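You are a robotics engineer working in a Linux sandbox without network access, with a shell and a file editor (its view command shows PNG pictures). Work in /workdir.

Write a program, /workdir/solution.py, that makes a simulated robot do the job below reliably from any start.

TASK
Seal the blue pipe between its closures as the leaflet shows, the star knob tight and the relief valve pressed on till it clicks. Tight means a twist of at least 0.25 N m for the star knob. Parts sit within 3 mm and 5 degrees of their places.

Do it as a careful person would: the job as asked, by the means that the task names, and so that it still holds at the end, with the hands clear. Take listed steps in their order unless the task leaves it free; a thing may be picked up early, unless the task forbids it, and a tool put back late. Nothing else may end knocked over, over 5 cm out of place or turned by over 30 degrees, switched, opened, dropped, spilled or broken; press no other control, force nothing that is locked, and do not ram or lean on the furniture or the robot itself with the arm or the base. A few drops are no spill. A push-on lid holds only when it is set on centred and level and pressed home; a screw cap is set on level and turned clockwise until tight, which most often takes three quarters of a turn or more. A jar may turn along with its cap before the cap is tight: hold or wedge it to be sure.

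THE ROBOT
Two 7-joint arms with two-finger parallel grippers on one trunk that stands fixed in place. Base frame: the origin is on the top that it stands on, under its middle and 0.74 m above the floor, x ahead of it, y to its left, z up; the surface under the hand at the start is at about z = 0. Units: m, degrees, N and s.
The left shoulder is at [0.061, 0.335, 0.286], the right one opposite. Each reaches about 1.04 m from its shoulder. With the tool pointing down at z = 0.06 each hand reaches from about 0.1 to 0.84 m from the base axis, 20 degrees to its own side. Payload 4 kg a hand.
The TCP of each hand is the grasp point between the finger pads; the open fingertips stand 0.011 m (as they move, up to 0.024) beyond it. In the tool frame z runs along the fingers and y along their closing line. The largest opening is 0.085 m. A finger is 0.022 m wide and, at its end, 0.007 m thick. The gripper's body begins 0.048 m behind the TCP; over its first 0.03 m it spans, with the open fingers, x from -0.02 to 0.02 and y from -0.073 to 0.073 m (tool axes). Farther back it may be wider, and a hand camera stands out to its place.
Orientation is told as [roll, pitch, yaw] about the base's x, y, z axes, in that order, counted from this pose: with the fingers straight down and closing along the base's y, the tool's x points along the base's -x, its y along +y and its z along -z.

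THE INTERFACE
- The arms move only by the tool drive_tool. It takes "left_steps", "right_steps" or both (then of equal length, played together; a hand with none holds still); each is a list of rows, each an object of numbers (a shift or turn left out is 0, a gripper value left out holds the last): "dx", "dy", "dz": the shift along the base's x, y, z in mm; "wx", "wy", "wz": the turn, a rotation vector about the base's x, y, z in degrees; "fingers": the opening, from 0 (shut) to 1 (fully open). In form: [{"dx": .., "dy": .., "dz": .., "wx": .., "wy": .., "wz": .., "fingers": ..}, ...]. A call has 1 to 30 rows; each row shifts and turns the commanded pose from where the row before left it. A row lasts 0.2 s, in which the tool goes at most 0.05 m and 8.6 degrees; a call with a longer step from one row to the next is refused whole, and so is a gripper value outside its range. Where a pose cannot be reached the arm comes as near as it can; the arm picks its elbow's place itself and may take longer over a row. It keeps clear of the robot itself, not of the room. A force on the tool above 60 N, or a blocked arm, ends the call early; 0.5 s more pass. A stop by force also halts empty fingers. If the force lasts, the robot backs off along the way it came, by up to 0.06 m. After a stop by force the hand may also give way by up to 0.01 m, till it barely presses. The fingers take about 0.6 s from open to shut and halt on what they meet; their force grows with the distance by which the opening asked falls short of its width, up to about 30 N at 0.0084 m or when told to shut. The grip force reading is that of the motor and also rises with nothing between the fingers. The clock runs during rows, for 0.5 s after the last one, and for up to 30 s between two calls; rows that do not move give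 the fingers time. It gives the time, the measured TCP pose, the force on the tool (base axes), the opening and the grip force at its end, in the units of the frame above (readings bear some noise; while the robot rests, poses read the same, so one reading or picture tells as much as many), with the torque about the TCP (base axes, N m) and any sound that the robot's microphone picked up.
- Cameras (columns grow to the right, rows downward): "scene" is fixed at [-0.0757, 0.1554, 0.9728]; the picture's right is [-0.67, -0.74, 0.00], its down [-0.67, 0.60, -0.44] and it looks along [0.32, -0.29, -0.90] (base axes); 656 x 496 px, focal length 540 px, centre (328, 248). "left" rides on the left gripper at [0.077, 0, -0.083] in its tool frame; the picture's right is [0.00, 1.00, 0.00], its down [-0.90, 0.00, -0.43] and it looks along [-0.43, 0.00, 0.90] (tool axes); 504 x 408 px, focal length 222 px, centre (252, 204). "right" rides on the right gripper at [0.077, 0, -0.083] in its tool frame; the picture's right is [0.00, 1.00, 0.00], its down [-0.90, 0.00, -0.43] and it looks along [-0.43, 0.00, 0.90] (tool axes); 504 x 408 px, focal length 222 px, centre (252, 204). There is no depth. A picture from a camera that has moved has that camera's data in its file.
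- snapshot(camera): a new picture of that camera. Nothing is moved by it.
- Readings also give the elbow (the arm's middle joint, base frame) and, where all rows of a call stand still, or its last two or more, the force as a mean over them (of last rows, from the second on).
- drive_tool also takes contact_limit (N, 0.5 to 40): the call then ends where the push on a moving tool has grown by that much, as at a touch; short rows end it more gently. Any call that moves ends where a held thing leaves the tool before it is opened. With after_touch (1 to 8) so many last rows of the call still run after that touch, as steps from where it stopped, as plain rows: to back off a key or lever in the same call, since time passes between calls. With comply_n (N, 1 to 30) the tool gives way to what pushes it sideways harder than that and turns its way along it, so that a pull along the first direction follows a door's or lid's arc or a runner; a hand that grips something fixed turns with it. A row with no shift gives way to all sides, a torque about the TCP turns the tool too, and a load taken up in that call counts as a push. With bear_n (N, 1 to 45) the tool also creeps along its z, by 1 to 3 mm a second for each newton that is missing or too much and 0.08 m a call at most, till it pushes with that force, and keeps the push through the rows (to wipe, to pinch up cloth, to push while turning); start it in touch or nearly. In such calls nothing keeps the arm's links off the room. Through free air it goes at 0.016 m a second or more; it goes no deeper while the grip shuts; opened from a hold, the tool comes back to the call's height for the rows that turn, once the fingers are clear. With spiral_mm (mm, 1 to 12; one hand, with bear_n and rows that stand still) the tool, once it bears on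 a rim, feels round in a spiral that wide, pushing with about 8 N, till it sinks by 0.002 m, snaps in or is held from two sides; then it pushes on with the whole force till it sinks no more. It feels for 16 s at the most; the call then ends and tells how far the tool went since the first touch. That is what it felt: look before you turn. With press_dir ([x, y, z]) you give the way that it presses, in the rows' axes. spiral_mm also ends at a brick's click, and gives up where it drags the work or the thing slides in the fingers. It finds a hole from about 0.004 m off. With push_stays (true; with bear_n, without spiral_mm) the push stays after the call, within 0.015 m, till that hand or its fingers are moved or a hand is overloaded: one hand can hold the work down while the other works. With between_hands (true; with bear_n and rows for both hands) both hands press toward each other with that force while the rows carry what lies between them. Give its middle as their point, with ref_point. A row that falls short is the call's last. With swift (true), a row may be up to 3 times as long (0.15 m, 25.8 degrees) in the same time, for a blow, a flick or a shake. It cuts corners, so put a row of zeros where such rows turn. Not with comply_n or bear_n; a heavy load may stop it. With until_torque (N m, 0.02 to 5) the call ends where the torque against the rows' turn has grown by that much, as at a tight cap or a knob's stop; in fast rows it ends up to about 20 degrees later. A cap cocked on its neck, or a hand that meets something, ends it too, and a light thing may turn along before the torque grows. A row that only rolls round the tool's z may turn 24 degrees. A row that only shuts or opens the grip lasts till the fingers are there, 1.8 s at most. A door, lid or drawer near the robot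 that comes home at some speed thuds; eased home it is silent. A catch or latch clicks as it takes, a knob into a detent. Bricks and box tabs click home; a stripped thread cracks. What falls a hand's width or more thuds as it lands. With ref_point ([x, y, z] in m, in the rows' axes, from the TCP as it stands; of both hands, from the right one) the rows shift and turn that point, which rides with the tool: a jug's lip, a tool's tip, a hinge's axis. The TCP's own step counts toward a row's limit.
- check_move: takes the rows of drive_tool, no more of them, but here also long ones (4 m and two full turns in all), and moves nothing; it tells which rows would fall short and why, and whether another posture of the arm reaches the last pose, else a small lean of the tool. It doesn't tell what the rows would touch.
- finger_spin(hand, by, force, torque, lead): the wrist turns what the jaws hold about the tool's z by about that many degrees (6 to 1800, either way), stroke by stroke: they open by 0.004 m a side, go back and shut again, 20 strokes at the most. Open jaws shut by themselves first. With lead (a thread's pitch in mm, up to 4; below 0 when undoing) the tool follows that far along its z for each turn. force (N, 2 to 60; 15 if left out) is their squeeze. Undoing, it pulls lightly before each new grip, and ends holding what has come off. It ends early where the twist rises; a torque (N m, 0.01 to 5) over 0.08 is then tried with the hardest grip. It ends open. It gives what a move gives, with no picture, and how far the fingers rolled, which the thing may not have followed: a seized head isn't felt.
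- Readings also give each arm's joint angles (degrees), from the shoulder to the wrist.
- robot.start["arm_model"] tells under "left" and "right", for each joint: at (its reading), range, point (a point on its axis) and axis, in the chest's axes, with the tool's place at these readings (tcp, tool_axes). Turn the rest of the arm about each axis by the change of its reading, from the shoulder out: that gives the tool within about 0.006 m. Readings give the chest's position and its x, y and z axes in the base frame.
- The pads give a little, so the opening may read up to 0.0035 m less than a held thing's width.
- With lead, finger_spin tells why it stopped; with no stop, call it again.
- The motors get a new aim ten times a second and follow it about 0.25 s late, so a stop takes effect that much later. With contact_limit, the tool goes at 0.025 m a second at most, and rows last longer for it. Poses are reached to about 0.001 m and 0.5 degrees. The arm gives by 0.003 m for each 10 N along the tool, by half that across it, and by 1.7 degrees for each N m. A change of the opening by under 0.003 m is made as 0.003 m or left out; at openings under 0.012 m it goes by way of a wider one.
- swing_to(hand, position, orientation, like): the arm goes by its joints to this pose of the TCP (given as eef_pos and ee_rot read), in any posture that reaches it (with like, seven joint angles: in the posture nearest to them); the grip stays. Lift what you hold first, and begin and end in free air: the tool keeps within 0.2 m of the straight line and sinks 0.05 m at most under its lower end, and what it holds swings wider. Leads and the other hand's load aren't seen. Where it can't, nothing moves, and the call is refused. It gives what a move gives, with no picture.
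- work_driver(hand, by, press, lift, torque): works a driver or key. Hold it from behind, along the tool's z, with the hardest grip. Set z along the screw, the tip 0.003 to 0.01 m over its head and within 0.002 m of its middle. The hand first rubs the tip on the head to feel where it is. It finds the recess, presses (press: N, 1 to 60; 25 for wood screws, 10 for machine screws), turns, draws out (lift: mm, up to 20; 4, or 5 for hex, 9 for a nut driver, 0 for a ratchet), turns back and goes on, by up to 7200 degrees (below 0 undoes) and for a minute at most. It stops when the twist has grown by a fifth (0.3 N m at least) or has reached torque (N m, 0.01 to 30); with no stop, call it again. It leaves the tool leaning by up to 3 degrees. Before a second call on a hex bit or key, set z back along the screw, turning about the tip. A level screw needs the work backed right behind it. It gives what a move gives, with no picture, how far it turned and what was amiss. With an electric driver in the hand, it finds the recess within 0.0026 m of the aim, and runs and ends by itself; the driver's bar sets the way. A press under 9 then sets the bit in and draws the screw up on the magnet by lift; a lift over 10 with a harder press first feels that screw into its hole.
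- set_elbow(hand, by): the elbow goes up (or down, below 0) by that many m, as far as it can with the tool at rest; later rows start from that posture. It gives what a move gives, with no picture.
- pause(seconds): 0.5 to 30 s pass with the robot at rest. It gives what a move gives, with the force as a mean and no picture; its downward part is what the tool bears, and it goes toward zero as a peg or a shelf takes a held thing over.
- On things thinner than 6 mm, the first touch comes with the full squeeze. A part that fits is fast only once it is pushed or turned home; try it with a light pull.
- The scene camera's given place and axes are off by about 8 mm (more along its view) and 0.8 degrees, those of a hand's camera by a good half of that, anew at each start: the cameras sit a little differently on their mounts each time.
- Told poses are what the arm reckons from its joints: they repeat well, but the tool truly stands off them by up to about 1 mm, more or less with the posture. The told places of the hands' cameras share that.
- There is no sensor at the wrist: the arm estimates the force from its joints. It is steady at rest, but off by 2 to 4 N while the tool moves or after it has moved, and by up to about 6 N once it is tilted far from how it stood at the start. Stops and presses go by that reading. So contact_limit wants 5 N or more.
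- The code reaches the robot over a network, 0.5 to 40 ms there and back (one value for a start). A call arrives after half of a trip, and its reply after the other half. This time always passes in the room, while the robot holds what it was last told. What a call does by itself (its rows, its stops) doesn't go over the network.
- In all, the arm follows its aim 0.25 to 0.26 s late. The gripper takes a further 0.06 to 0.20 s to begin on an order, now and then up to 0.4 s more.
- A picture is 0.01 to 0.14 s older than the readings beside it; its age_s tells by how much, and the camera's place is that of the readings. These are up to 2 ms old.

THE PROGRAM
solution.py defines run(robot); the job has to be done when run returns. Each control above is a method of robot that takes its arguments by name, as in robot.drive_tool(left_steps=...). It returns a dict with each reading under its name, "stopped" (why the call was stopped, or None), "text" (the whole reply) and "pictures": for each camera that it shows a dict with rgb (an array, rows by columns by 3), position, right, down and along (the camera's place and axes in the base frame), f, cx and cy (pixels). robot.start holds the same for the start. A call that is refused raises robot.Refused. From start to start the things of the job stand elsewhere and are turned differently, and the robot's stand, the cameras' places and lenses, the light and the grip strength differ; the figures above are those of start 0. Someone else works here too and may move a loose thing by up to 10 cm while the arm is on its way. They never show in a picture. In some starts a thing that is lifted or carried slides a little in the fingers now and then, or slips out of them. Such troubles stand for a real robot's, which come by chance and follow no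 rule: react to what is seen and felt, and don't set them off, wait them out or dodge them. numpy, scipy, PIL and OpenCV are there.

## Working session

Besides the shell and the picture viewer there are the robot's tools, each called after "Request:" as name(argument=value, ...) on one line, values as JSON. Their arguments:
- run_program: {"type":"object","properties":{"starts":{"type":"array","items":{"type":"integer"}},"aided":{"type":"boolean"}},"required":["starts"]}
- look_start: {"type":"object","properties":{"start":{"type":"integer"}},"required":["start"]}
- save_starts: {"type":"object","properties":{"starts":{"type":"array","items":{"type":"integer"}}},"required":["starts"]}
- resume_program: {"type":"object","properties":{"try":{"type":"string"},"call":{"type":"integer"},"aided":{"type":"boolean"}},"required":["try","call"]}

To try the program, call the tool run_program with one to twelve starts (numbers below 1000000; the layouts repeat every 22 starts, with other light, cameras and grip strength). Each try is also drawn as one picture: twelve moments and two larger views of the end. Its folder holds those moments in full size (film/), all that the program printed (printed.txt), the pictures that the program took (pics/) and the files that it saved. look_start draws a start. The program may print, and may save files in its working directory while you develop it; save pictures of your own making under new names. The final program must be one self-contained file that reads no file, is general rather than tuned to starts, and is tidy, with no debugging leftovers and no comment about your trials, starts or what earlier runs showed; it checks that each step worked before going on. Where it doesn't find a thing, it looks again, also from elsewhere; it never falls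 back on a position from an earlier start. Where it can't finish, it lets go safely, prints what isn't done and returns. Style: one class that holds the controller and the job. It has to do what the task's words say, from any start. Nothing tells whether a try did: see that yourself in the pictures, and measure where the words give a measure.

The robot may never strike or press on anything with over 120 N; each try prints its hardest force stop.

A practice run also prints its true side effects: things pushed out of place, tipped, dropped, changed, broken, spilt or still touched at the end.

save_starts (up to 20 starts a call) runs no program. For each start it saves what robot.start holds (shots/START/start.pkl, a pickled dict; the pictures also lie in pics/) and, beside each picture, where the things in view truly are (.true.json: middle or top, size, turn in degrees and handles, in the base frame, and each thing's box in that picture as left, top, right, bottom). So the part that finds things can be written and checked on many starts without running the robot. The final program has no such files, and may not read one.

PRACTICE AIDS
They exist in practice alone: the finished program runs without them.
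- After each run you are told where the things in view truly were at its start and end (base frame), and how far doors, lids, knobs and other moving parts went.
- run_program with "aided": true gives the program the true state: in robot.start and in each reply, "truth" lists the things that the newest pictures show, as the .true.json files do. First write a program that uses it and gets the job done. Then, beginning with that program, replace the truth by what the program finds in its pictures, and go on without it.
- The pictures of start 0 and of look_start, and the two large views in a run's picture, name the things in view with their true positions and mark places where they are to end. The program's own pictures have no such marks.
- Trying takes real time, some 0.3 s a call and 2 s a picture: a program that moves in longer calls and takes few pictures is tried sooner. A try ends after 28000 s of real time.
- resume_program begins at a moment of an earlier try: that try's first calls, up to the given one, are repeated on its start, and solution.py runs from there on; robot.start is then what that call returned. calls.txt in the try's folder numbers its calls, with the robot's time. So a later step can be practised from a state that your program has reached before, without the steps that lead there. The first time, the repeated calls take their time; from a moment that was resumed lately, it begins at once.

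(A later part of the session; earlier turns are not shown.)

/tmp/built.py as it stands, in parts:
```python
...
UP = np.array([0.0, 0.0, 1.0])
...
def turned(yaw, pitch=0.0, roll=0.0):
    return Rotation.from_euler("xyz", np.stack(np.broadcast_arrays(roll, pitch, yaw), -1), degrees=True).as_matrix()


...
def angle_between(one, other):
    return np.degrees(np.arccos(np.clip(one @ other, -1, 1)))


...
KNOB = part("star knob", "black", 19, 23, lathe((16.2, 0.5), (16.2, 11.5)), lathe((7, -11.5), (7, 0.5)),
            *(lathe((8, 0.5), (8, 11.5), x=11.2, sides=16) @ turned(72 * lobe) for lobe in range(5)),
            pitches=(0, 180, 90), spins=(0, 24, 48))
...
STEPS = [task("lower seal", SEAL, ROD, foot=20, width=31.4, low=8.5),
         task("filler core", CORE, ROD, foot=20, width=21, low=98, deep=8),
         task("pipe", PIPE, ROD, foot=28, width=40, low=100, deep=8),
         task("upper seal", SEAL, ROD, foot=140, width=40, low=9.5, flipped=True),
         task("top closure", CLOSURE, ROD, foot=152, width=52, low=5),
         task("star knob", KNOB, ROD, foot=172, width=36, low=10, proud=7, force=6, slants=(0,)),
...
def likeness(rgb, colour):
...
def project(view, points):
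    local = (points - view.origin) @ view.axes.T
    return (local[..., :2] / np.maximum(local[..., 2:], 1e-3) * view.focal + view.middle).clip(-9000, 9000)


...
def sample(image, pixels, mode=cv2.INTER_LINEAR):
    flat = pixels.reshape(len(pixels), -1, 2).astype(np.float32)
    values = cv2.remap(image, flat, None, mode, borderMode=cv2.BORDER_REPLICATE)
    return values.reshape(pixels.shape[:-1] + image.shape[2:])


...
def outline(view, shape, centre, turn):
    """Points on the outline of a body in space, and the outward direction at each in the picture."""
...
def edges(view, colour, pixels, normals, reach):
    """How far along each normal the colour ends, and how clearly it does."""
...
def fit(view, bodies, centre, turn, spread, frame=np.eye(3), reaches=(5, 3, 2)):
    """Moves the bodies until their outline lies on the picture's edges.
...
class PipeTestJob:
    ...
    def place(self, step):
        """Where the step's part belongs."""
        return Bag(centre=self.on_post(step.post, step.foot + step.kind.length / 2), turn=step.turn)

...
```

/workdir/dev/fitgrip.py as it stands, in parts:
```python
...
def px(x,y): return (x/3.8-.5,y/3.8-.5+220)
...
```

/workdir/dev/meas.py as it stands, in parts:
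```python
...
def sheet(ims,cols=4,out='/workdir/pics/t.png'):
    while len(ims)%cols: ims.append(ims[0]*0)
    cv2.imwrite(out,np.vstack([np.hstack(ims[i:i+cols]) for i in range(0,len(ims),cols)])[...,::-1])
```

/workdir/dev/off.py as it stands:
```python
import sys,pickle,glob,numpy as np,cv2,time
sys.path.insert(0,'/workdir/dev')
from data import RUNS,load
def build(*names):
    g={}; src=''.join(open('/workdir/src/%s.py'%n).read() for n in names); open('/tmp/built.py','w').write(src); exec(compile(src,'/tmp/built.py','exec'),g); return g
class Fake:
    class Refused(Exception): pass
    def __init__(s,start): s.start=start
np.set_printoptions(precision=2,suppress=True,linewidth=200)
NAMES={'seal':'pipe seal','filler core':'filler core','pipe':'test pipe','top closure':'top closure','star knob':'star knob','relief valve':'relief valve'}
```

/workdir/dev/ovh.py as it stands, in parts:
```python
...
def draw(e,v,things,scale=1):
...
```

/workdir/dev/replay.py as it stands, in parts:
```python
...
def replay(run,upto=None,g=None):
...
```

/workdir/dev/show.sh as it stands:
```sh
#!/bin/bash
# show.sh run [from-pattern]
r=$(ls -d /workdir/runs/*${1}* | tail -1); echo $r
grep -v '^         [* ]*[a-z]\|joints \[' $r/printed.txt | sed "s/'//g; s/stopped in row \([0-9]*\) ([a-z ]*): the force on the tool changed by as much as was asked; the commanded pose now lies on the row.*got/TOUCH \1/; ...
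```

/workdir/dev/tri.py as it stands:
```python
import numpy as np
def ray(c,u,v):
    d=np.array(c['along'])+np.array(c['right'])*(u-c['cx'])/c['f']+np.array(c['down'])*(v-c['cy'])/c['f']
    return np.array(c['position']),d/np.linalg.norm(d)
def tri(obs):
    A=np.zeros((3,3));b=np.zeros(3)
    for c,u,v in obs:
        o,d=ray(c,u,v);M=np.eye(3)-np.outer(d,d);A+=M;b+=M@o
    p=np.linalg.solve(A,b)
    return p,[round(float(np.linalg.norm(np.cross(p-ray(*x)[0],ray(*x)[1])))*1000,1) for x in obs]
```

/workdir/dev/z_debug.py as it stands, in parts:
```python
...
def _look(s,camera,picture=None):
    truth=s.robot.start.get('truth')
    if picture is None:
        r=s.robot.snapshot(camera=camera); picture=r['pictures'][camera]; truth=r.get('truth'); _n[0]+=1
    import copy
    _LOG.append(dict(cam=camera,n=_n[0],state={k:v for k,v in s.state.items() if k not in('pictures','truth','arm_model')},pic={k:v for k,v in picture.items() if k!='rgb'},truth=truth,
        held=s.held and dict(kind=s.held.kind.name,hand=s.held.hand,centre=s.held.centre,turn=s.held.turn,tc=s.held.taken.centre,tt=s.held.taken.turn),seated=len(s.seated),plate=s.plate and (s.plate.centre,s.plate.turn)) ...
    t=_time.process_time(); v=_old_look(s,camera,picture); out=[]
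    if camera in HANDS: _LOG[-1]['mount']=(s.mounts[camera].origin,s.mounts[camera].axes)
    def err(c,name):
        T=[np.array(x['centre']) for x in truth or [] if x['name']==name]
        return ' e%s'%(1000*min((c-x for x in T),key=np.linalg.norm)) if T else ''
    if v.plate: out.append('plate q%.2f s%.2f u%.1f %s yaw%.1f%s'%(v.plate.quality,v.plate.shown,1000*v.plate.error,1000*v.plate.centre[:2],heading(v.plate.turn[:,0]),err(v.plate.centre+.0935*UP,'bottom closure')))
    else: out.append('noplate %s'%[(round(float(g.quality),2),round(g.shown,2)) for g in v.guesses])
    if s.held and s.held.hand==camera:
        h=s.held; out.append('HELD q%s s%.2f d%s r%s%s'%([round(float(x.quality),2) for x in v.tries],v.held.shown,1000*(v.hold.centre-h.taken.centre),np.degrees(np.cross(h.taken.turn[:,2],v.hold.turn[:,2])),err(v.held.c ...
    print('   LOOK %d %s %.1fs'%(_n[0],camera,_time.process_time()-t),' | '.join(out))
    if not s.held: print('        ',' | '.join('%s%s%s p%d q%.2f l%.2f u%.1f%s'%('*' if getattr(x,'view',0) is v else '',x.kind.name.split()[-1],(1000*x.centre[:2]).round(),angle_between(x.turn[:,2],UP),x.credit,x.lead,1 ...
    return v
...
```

View /workdir/start0/pics/000_scene.png

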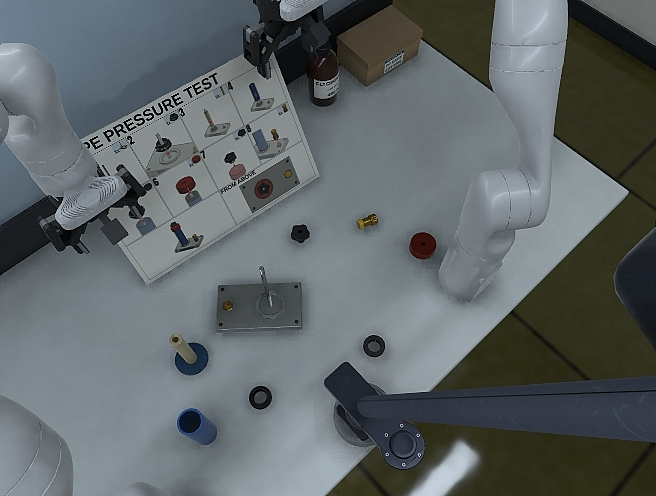

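```bash
cd /workdir; dev/show.sh 018 'STEP lower seal' 250 | awk '/STEP filler/{exit} 1' | cut -c1-250; dev/show.sh 018 'STEP upper seal' 250 | awk '/STEP top/{exit} 1' | cut -c1-250; cat dev/replay.py; cat dev/ovh.py
```

```text
/workdir/runs/018_start8
STEP lower seal 13.0
 PLAN lower seal [223.2 7.8 8. ] right cost 2.13 pick 0.36 drop 0.61 tilt 38 slant 38 [ 38.8 49.3 0. 104.9 -36.5 56.6 -24.9]
 PLAN lower seal [ 39.9 -195.1 8. ] none None
 19.8 l swing_to dev9 -> [373. 328.9 369.1] [0.1, 0.2, 77.5] F [0.7, -0.9, 0.7] w 85.1 0.0 
 20.5 r drive 1x{fingers: 1.0} -> [ 484.2 -524.6 246.6] [0.0, 0.0, 0.0] F [0.2, 0.0, -0.1] w 85.1 0.0 
 22.1 r swing_to dev0 -> [ 524.4 -325. 306.5] [10.8, -9.2, 31.8] F [-1.4, 0.1, -0.2] w 85.1 0.1 
 23.5 r swing_to dev3 -> [ 496.1 -193.8 347.8] [14.2, -17.6, 56.5] F [-1.4, 0.4, -1.1] w 85.1 0.1 
 27.7 r swing_to dev2 -> [230.9 5.1 268.3] [-0.2, -38.1, 165.0] F [0.1, -0.8, 0.0] w 85.1 0.0 
 LOOK 5 right 0.4s noplate [(0.82, 0.05)]
 29.4 r drive 4x{dx: -0.01, dy: 0.15, dz: -23.69, wx: -0.04, wy: -0.01, wz: 0.03} -> [230.9 6.5 173.5] [0.1, -38.1, 165.0] F [-1.9, 0.8, 1.3] w 85.1 0.0 
 LOOK 6 right 0.4s noplate [(0.79, 0.13)]
 31.0 r drive 1x{fingers: 0.58} -> [230.7 5.7 173.7] [0.1, -38.0, 164.9] F [-1.7, 1.4, 0.7] w 49.0 0.1 
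 32.1 r drive 3x{dx: -0.05, dy: -0.11, dz: -26.72, wx: 0.03, wy: -0.01, wz: 0.01} -> [230.8 5.6 93.5] [0.1, -38.1, 164.9] F [-1.8, 0.9, 1.5] w 49.0 0.1 
 LOOK 7 right 0.2s noplate [(0.7, 0.03)]
 35.2 r drive 2x{dx: -0.34, dy: -0.06, dz: -29.98, wx: 0.03, wy: -0.06, wz: 0.02} {contact_limit: 12} -> [230.1 5.6 33.8] [0.1, -38.0, 164.9] F [-1.6, 0.3, 1.3] w 49.0 0.0 
 LOOK 8 right 0.1s noplate [(0.26, 0.0)]
 36.5 r drive 1x{fingers: 0.29} -> [230.2 5.6 34.3] [0.1, -38.0, 164.9] F [-1.4, 0.7, 2.2] w 25.5 4.8 
 39.6 r drive 13x{dz: 18.99} -> [230.3 5.3 280.6] [0.0, -37.8, 165.3] F [-3.0, 1.4, -1.0] w 25.5 4.7 
 LOOK 9 right 0.1s noplate [(0.81, 0.05)] | HELD q[0.83, 0.83] s0.83 d[-0.3 0. 0.3] r[-0.1 1. 0. ] e[-0.2 0.5 -0.8]
 42.0 r swing_to dev0 -> [249.4 -69.8 278.7] [-5.3, -31.6, -158.0] F [-1.7, 2.6, 1.0] w 25.5 4.4 
 43.3 r swing_to dev1 -> [254.9 -95.7 277. ] [-4.7, -30.9, -142.2] F [-1.1, 1.7, 0.6] w 25.5 4.8 
 46.3 r swing_to dev1 -> [ 312.7 -162.9 309. ] [-8.3, -39.7, -79.1] F [-0.3, 0.9, -0.9] w 25.5 4.8 
 47.5 r swing_to dev3 -> [ 282.5 -112.4 268.9] [0.0, -38.2, -74.8] F [1.5, 0.5, 0.7] w 25.5 4.1 
 LOOK 10 right 0.2s plate q0.73 s0.73 u1.9 [ 265.1 -131.7] yaw-153.9 e[ 0.1 0.3 -0.5] | HELD q[0.94, 0.94] s0.81 d[-0.6 0. 0.6] r[-0.1 1. 0.1] e[-0.1 -0.3 -0.5]
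 48.4 r drive 1x{dx: 0.19, dy: -1.53, dz: 0.03, wx: 0.19, wy: 0.05} -> [ 283.4 -114.3 268.8] [-0.1, -38.0, -74.9] F [0.9, 1.1, 0.5] w 25.5 4.5 
 49.4 r drive 2x{dx: -0.34, dy: 0.19, dz: -19.75, wx: 0.01, wy: -0.04} -> [ 282.2 -114.2 229.8] [0.2, -37.9, -75.2] F [0.8, 1.1, 0.3] w 25.5 4.7 
 LOOK 11 right 0.1s plate q0.75 s0.78 u1.6 [ 264.8 -131.9] yaw-153.9 e[-0.2 0.1 -0.5] | HELD q[0.93, 0.94] s0.81 d[-0.6 -0. 0.5] r[-0.1 0.9 0.1] e[-0.4 -1. -0.6]
 56.3 r drive 30x{dx: 0.01, dz: -5.18} {contact_limit: 8} -> [ 282.9 -114.3 74.1] [0.2, -37.9, -75.2] F [0.6, 0.9, 1.6] w 30.8 26.4 
 foot 39.8 (rest 20.0)
 LOOK 12 right 0.2s plate q0.65 s0.72 u1.5 [ 265.3 -132.6] yaw-154.0 e[ 0.3 -0.6 -0.5] | HELD q[0.81, 0.81] s0.85 d[-0.5 -0. 0.3] r[-0. 0.5 0. ] e[ 0.3 -0.9 -0.1]
 58.5 r drive 5x{dx: 0.01, dy: -0.1, dz: -4.76, wx: -0.03, wy: 0.03} {contact_limit: 10} -> [ 282.9 -114.6 53.9] [-0.1, -38.0, -75.0] F [0.8, 1.2, 1.3] w 30.8 26.1 ["TOUCH 5"]
 foot 19.6 (rest 20.0)
 59.4 r drive 1x{fingers: 0.51} -> [ 282.9 -114.6 53.9] [-0.1, -38.0, -75.0] F [1.1, 1.0, 0.8] w 43.7 0.1 
 LOOK 13 right 0.1s plate q0.59 s0.70 u1.6 [ 265.4 -132.6] yaw-153.9 e[ 0.4 -0.6 -0.5]
 62.2 r drive 11x{dz: 18.53} -> [ 282.4 -114.6 257.5] [0.0, -37.8, -75.0] F [0.7, 1.4, -0.2] w 43.7 0.1 
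/workdir/runs/018_start8
STEP upper seal 139.8
 PLAN upper seal [ 39.9 -196.3 8. ] left cost 0.83 pick 0.18 drop 0.27 tilt 0 slant 0 [ 92. 47.6 -0. 89. 0. 43.4 118. ]
 142.8 r swing_to dev8 -> [ 362.2 -248.1 369.6] [-0.2, 0.0, 142.0] F [-0.9, 1.8, -0.6] w 52.4 0.1 
 143.5 l drive 1x{fingers: 1.0} -> [274.6 329. 437.9] [-2.6, -0.4, 77.4] F [1.5, -0.7, 0.7] w 85.1 0.1 
 146.3 l swing_to dev1 -> [325. 62.2 387.4] [-0.9, -0.3, 24.2] F [0.2, 0.7, 1.7] w 85.1 0.0 
 148.9 l swing_to dev4 -> [ 58.6 -188.1 272.2] [0.4, 0.1, -28.7] F [1.6, 0.3, 1.0] w 85.1 0.0 
 149.7 l swing_to dev4 -> [ 39.7 -196.7 266.2] [0.2, 0.1, -30.0] F [0.7, -0.5, 2.6] w 85.1 0.1 
 LOOK 32 left 0.5s plate q0.69 s0.64 u3.6 [ 264.9 -132.1] yaw-153.8 e[-0.1 -0.1 -0.5]
 151.4 l drive 4x{dx: -0.25, dy: 0.07, dz: -23.62, wx: -0.06} -> [ 38.9 -195.7 171.8] [-0.1, 0.1, -30.0] F [-0.2, -0.2, 0.8] w 85.1 0.0 
 LOOK 33 left 0.3s plate q0.72 s0.34 u6.8 [ 265.8 -131.9] yaw-153.7 e[ 0.8 0.1 -0.5]
 152.7 l drive 1x{fingers: 0.68} -> [ 39. -195.5 171.8] [-0.1, 0.1, -30.0] F [-0.3, -0.3, 0.8] w 58.5 0.1 
 153.8 l drive 3x{dx: -0.02, dy: -0.27, dz: -26.69, wx: 0.01, wy: -0.05} -> [ 38.2 -196.8 91.8] [-0.2, -0.3, -30.0] F [0.2, 0.7, 0.9] w 58.5 0.1 
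 LOOK 34 left 0.1s noplate [(0.0, 0.0), (0.11, 0.34)]
 156.9 l drive 3x{dx: 0.25, dy: 0.26, dz: -20.02, wx: 0.11, wy: 0.05} {contact_limit: 12} -> [ 40. -196.2 32.4] [0.1, 0.2, -29.9] F [0.0, -0.1, 1.0] w 58.5 0.1 
 LOOK 35 left 0.1s noplate [(0.0, 0.0)]
 157.7 l drive 1x{dx: -1.11, dy: 0.03, dz: -0.66, wx: -0.19, wy: -0.12, wz: -0.1} -> [ 38.2 -195.8 31.8] [0.1, -0.2, -29.9] F [0.5, -0.9, 1.0] w 58.5 0.0 
 159.1 l drive 1x{fingers: 0.39} -> [ 38.8 -196.4 32.2] [0.1, -0.2, -29.9] F [-0.6, -0.2, 4.1] w 32.7 5.8 
 162.2 l drive 13x{dz: 19.03} -> [ 38.6 -195.5 278.8] [0.0, -0.2, -30.0] F [0.8, 1.1, 0.4] w 32.3 4.6 
 LOOK 36 left 0.1s plate q0.69 s0.58 u4.1 [ 265.8 -132.2] yaw-153.9 e[ 0.8 -0.2 -0.5] | HELD q[0.88, 0.88] s0.81 d[-0. -0. 0.] r[-0. 0.5 -0. ] e[-0.4 -0.5 -0.4]
 165.3 r swing_to dev1 -> [ 343.3 -252.8 776.3] [-46.2, 28.5, 129.7] F [0.8, -0.5, -1.5] w 52.4 0.0 
 167.3 l swing_to dev1 -> [ 285.5 -120.9 267. ] [-0.2, -0.2, 0.0] F [-0.1, -0.8, 1.5] w 32.3 4.8 
 LOOK 37 left 0.1s plate q0.81 s0.84 u1.7 [ 266. -131.7] yaw-154.1 e[ 1. 0.3 -0.5] | HELD q[0.87, 0.87] s0.81 d[-0. -0. 0.] r[0.1 0.4 0. ] e[ 0.5 -0. -0.2]
 168.1 l drive 1x{dx: 0.37, dy: -1.24, wx: 0.2, wy: 0.2} -> [ 284.7 -122.8 266.9] [0.0, 0.3, -0.1] F [0.4, 0.0, 1.7] w 32.3 4.7 
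 169.0 l drive 1x{dx: 1.17, dy: 0.66, dz: 0.1, wy: -0.3, wz: 0.1} -> [ 286.1 -122.3 266.9] [0.2, -0.3, 0.0] F [0.1, 0.0, 1.3] w 32.3 3.9 
 170.0 l drive 2x{dx: -0.11, dy: 0.08, dz: -19.85, wx: -0.1, wy: 0.15} -> [ 285.9 -122.3 227.7] [-0.1, 0.1, 0.0] F [0.2, -0.9, 1.9] w 32.3 5.6 
 LOOK 38 left 0.2s plate q0.79 s0.76 u1.7 [ 265.9 -132. ] yaw-154.1 e[ 0.9 0. -0.5] | HELD q[0.83, 0.83] s0.81 d[-0.1 -0. 0.2] r[0.1 0.4 0. ] e[-0.1 -0.4 0.3]
 172.2 l drive 8x{dx: -0.02, dy: -0.01, dz: -4.44, wx: 0.01, wy: -0.01} {contact_limit: 8} -> [ 286. -121.5 192.2] [-0.1, 0.1, 0.0] F [-0.6, -1.2, 0.9] w 39.1 27.6 
 foot 160.0 (rest 140.0)
 LOOK 39 left 0.2s plate q0.84 s0.67 u1.7 [ 265.6 -131.7] yaw-154.0 e[ 0.6 0.3 -0.5] | HELD q[0.51, 0.48] s0.83 d[-0. -0. -0.3] r[-0. 1.1 -0. ] e[-0.1 -0.6 -0.7]
 173.9 l drive 5x{dx: -0.1, dy: -0.12, dz: -4.8, wx: 0.02, wy: -0.02} {contact_limit: 10} -> [ 285.8 -122.4 171.4] [0.0, 0.0, 0.0] F [-0.3, 1.8, 7.0] w 39.5 29.3 
 foot 139.2 (rest 140.0)
 175.3 l drive 1x{fingers: 0.61} -> [ 285.7 -122.2 171.4] [-0.1, 0.1, 0.0] F [0.3, 0.8, 1.4] w 52.4 0.1 
 LOOK 40 left 0.1s plate q0.76 s0.88 u1.2 [ 265.5 -131.6] yaw-153.8 e[ 0.5 0.4 -0.5]
 176.9 l drive 5x{dz: 16.86} -> [ 285.5 -122.2 253.2] [-0.1, 0.0, 0.0] F [0.8, 0.3, 0.8] w 52.4 0.1 
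from off import *
def replay(run,upto=None,g=None):
    L=pickle.load(open(run+'/log.pkl','rb')); fs=sorted(glob.glob(run+'/pics/*.png'))
    fs=[run+'/pics/000_%s.png'%c for c in('scene','left','right')]+[f for f in fs if '/000_' not in f]
    assert len(fs)==len(L['log']),(len(fs),len(L['log']))
    job=g['PipeTestJob'](Fake(L['start'])); Bag=g['Bag']
    for e,f in zip(L['log'],fs):
        e['file']=f; e['pic']['rgb']=cv2.imread(f)[...,::-1].copy(); job.state=e['state']; job.seated=g['STEPS'][:e['seated']]
        h=e['held']
        job.held=h and Bag(hand=h['hand'],centre=h['centre'],turn=h['turn'],taken=Bag(centre=h['tc'],turn=h['tt']),step=g['STEPS'][e['seated']],kind=g['STEPS'][e['seated']].kind,width=job.width(h['hand']))
        if h: job.loose=[t for t in job.loose if not(t.kind is job.held.kind and np.linalg.norm((t.centre-job.position(h['hand']))[:2])<.04)]
        v=job.look(e['cam'],e['pic'])
        yield job,e,v
        if e['n']==upto: return
from replay import *
import meas
G=build('a_head','b_robot','c_see','d_move','e_job'); globals().update(G)
def draw(e,v,things,scale=1):
    im=cv2.resize(e['pic']['rgb'],None,fx=scale,fy=scale,interpolation=cv2.INTER_CUBIC)
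    for bodies,c,R,col in things:
        for b in bodies:
            P,_=outline(v,b,c,R)
            if len(P):
                for q,s in zip(project(v,P),visible(v,P)): cv2.circle(im,tuple(np.rint((q+.5)*scale-.5).astype(int)),0,col if s else (255,255,0),-1)
    cv2.putText(im,str(e['n']),(5,20),0,.6,(255,0,255),2)
    return im
if __name__=='__main__':
    want=[int(x) for x in sys.argv[2:]]; ims=[]
    for job,e,v in replay(glob.glob('/workdir/runs/%s*'%sys.argv[1])[0],max(want),G):
        if e['n'] in want:
            T=[(t.kind.bodies,t.centre,t.turn,(0,255,0)) for t in job.loose]
            if job.held and hasattr(v,'held'): T.append((job.held.kind.bodies,v.held.centre,v.held.turn,(255,0,0)))
            ims.append(cv2.resize(draw(e,v,T),(504,408)))
    meas.sheet(ims,3)
```

```bash
cd /workdir; cat > dev/s1.py <<'E'
from replay import *
import meas
from ovh import draw
G=build('a_head','b_robot','c_see','d_move','e_job'); globals().update(G)
np.set_printoptions(precision=1,suppress=True,linewidth=200)
last=0; ims=[]
for job,e,v in replay(glob.glob('/workdir/runs/%s*'%sys.argv[1])[0],None,G):
    if e['seated']>last:
        last=e['seated']; step=STEPS[last-1]; place=job.place(step); kind=step.kind
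        tries=[fit(v,kind.bodies,place.centre+lift*UP,place.turn@turned(spin),[0.0007,0.0007,0.005,0.02,0.02,.3*(kind is KNOB)]) for lift in (0,0.008,0.016) for spin in kind.spins]
        print(e['n'],step.name)
        for t in tries: print('    q%.2f s%.2f'%(t.quality,t.shown),1000*(t.centre-place.centre),'%.1f'%angle_between(t.turn[:,2],place.turn[:,2]))
        b=max(tries,key=lambda t:t.quality)
        ims.append(draw(e,v,[(kind.bodies,b.centre,b.turn,(255,0,0))]))
meas.sheet(ims,3)
E
cd dev; python3 s1.py 018
```

```text
13 lower seal
    q0.57 s1.00 [-0.1  0.2 -0.6] 0.4
    q0.31 s1.00 [-0.1 -0.2  8.1] 0.0
    q0.13 s0.89 [ 0.  -0.  18.7] 0.1
22 filler core
    q0.60 s1.00 [-0.1 -0.9  2. ] 1.4
    q0.61 s1.00 [-0.  -0.7  2.4] 1.7
    q0.52 s1.00 [ 0.3 -0.5 16.9] 1.4
31 pipe
    q0.27 s1.00 [ 0.1  0.1 -1. ] 0.2
    q0.27 s1.00 [ 0.2  0.1 -0.9] 0.2
    q0.11 s1.00 [-0.   0.2 17.5] 0.0
40 upper seal
    q0.67 s1.00 [ 0.1 -0.2 -0.2] 0.4
    q0.66 s1.00 [-0.  -0.2 -0.1] 0.4
    q0.12 s1.00 [ 0.7  0.4 19.3] 2.0
49 top closure
    q0.97 s1.00 [ 0.6 -0.5 -0.1] 0.2
    q0.96 s1.00 [ 0.5 -0.5  0.2] 0.3
    q0.96 s1.00 [ 0.5 -0.5  0.4] 0.3
57 star knob
    q0.69 s1.00 [ 0.3  0.5 -1.7] 0.2
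    q0.69 s1.00 [ 0.3  0.5 -1.7] 0.2
    q0.18 s1.00 [ 0.6 -0.2  0.9] 0.5
    q0.24 s1.00 [ 0.5  0.  12.7] 0.4
    q0.13 s1.00 [ 0.5 -0.7  8.2] 0.5
    q0.13 s1.00 [ 0.2 -0.3  2.5] 0.3
    q0.24 s1.00 [ 0.4  0.2 13.1] 0.2
    q0.24 s1.00 [ 0.1  0.4 13.9] 0.6
    q0.10 s1.00 [-0.4 -0.4 17.4] 0.3
```

View /workdir/pics/t.png

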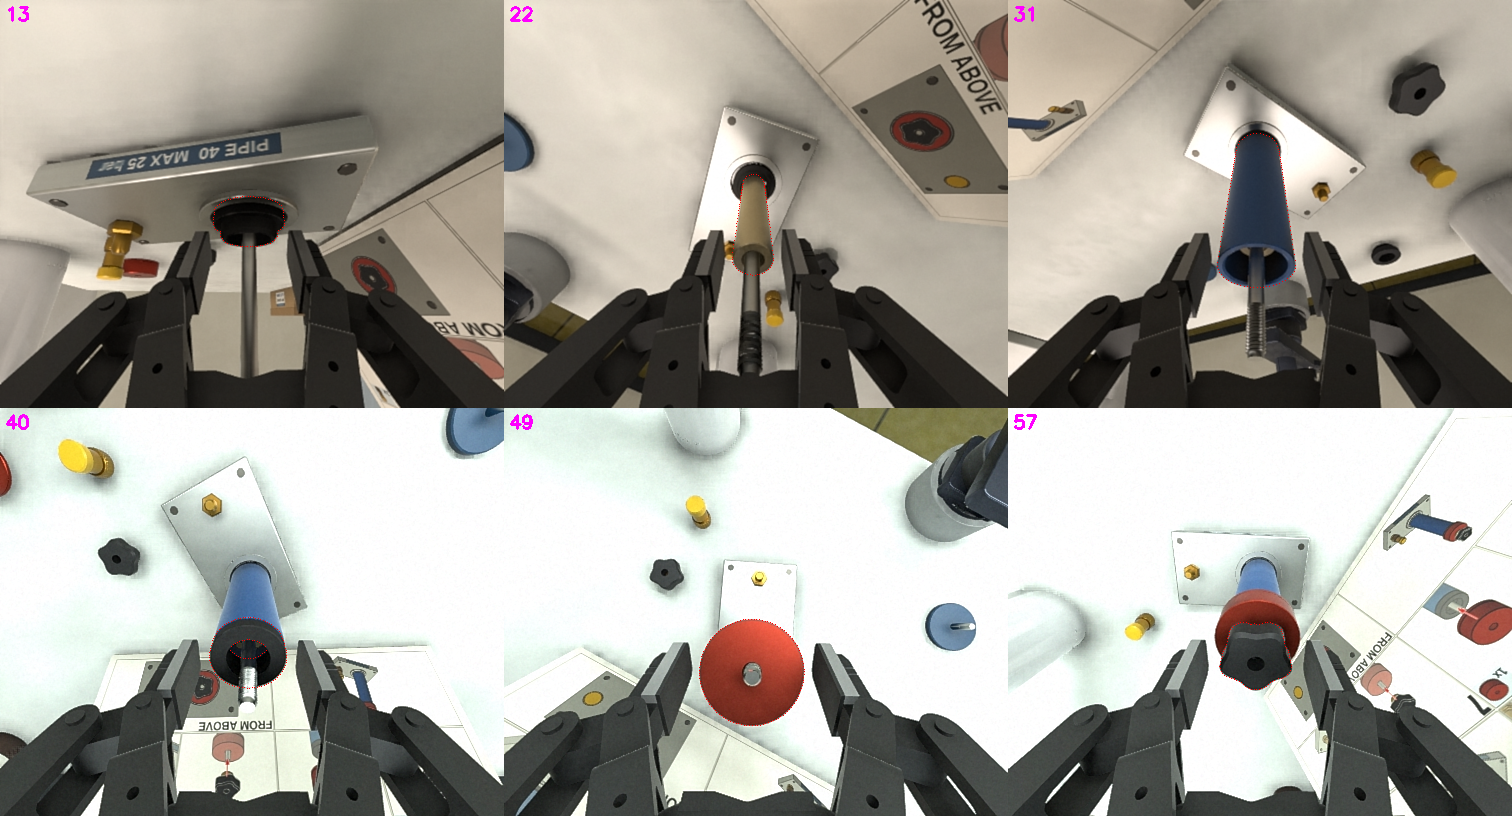

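```bash
cd /workdir; cat > dev/s2.py <<'E'
from replay import *
import meas
from ovh import draw
G=build('a_head','b_robot','c_see','d_move','e_job'); globals().update(G)
np.set_printoptions(precision=1,suppress=True,linewidth=200)
for job,e,v in replay(glob.glob('/workdir/runs/018*')[0],31,G): pass
step=STEPS[2]; place=job.place(step); kind=step.kind
t=fit(v,kind.bodies,place.centre,place.turn,[0.0007,0.0007,0.005,0.02,0.02,0])
P,N=outline(v,kind.bodies[0],t.centre,t.turn); px=project(v,P)
g,tr=edges(v,'blue',px,N,2)
print(g); print(tr)
for i in (5,30,60,90):
    r=px[i]+N[i]*np.arange(-4,4.1,1)[:,None]; rgb=sample(v.rgb,r[None])[0]
    np.set_printoptions(precision=2)
    print(i,px[i],rgb.T,likeness(rgb,'blue'))
im=np.hstack([draw(e,v,[(kind.bodies,t.centre,t.turn,(255,0,0))],4)[400:1250,750:1250], np.repeat((255*cv2.resize(v.like['blue'],None,fx=4,fy=4,interpolation=0))[400:1250,750:1250,None],3,2).astype(np.uint8)])
cv2.imwrite('/workdir/pics/t.png',im[...,::-1])
E
cd dev; python3 s2.py
```

```text
[ 0.1  0.  -0.1  0.   0.1  0.   0.3 -0.1 -0.9 -1.4 -2.2 -2.1 -1.9 -0.8 -1.9 -1.5 -0.5 -0.2 -0.  -0.   0.  -0.  -0.   0.1 -0.1 -0.1 -0.  -0.2 -0.   0.8  0.8  0.3 -0.  -0.1 -0.2 -0.2 -0.2 -0.3 -0.2
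 -0.3 -0.4 -0.3 -0.3 -0.3 -0.3 -0.4 -0.3 -0.4 -0.3 -0.4 -0.3 -0.4 -0.4 -0.6 -0.4 -0.4 -0.5 -0.3 -0.6 -0.5 -0.6 -0.6 -0.4 -0.1  0.4  1.   1.5  1.6  2.   1.  -0.1  1.2  0.2 -0.1 -0.2 -0.3 -0.2 -0.
 -0.   0.5  1.5  1.5  1.5  2.1  1.9  1.5  1.2  0.8 -0.  -0.4 -0.2 -0.4 -0.4 -0.1 -0.3 -0.5 -0.2 -0.3 -0.3 -0.2 -0.3 -0.2 -0.2 -0.2 -0.2 -0.2 -0.2 -0.2 -0.2 -0.2 -0.2 -0.1 -0.3 -0.1 -0.2 -0.2 -0.1
 -0.1 -0.2 -0. ]
[0.7 0.7 0.8 0.8 0.9 1.  1.  1.  1.  1.  0.8 0.8 0.5 0.  0.  0.  0.  0.  0.3 0.9 1.  0.8 1.  1.  1.  1.  0.8 0.9 0.6 0.2 0.3 0.5 0.4 0.2 0.  0.1 0.1 0.1 0.1 0.1 0.1 0.1 0.2 0.2 0.1 0.2 0.2 0.2 0.2
 0.2 0.2 0.2 0.2 0.  0.  0.  0.  0.  0.  0.  0.  0.  0.  0.  0.  0.  0.  0.  0.  0.3 0.4 0.5 0.6 0.8 0.8 0.6 0.6 0.4 0.4 0.3 0.2 0.1 0.1 0.  0.  0.  0.  0.  0.  0.  0.  0.  0.  0.  0.2 0.  0.1 0.1
 0.2 0.2 0.3 0.4 0.3 0.4 0.4 0.3 0.4 0.3 0.4 0.3 0.3 0.4 0.3 0.3 0.2 0.3 0.2 0.2 0.7 0.5]
5 [279.24 278.08] [[0.3  0.32 0.34 0.37 0.44 0.5  0.49 0.45 0.43]
 [0.38 0.41 0.43 0.45 0.49 0.52 0.49 0.46 0.43]
 [0.55 0.59 0.61 0.6  0.6  0.58 0.51 0.46 0.43]] [0.82 0.83 0.78 0.63 0.38 0.17 0.05 0.   0.  ]
30 [208.79 265.65] [[0.37 0.39 0.38 0.38 0.42 0.47 0.41 0.31 0.24]
 [0.44 0.46 0.45 0.44 0.46 0.5  0.44 0.35 0.29]
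 [0.62 0.63 0.61 0.58 0.56 0.56 0.49 0.4  0.35]] [0.63 0.6  0.56 0.48 0.32 0.21 0.22 0.35 0.55]
60 [225.69 161.76] [[0.37 0.4  0.49 0.7  1.03 1.22 1.26 1.26 1.25]
 [0.41 0.44 0.51 0.72 1.06 1.27 1.31 1.31 1.31]
 [0.5  0.52 0.58 0.79 1.14 1.36 1.41 1.41 1.41]] [0.38 0.28 0.16 0.1  0.1  0.14 0.15 0.15 0.15]
90 [272.31 160.71] [[0.32 0.35 0.39 0.54 0.9  1.2  1.26 1.25 1.25]
 [0.36 0.38 0.41 0.56 0.91 1.23 1.31 1.31 1.31]
 [0.45 0.46 0.48 0.61 0.98 1.32 1.4  1.4  1.39]] [0.39 0.32 0.21 0.09 0.06 0.1  0.14 0.15 0.16]
```

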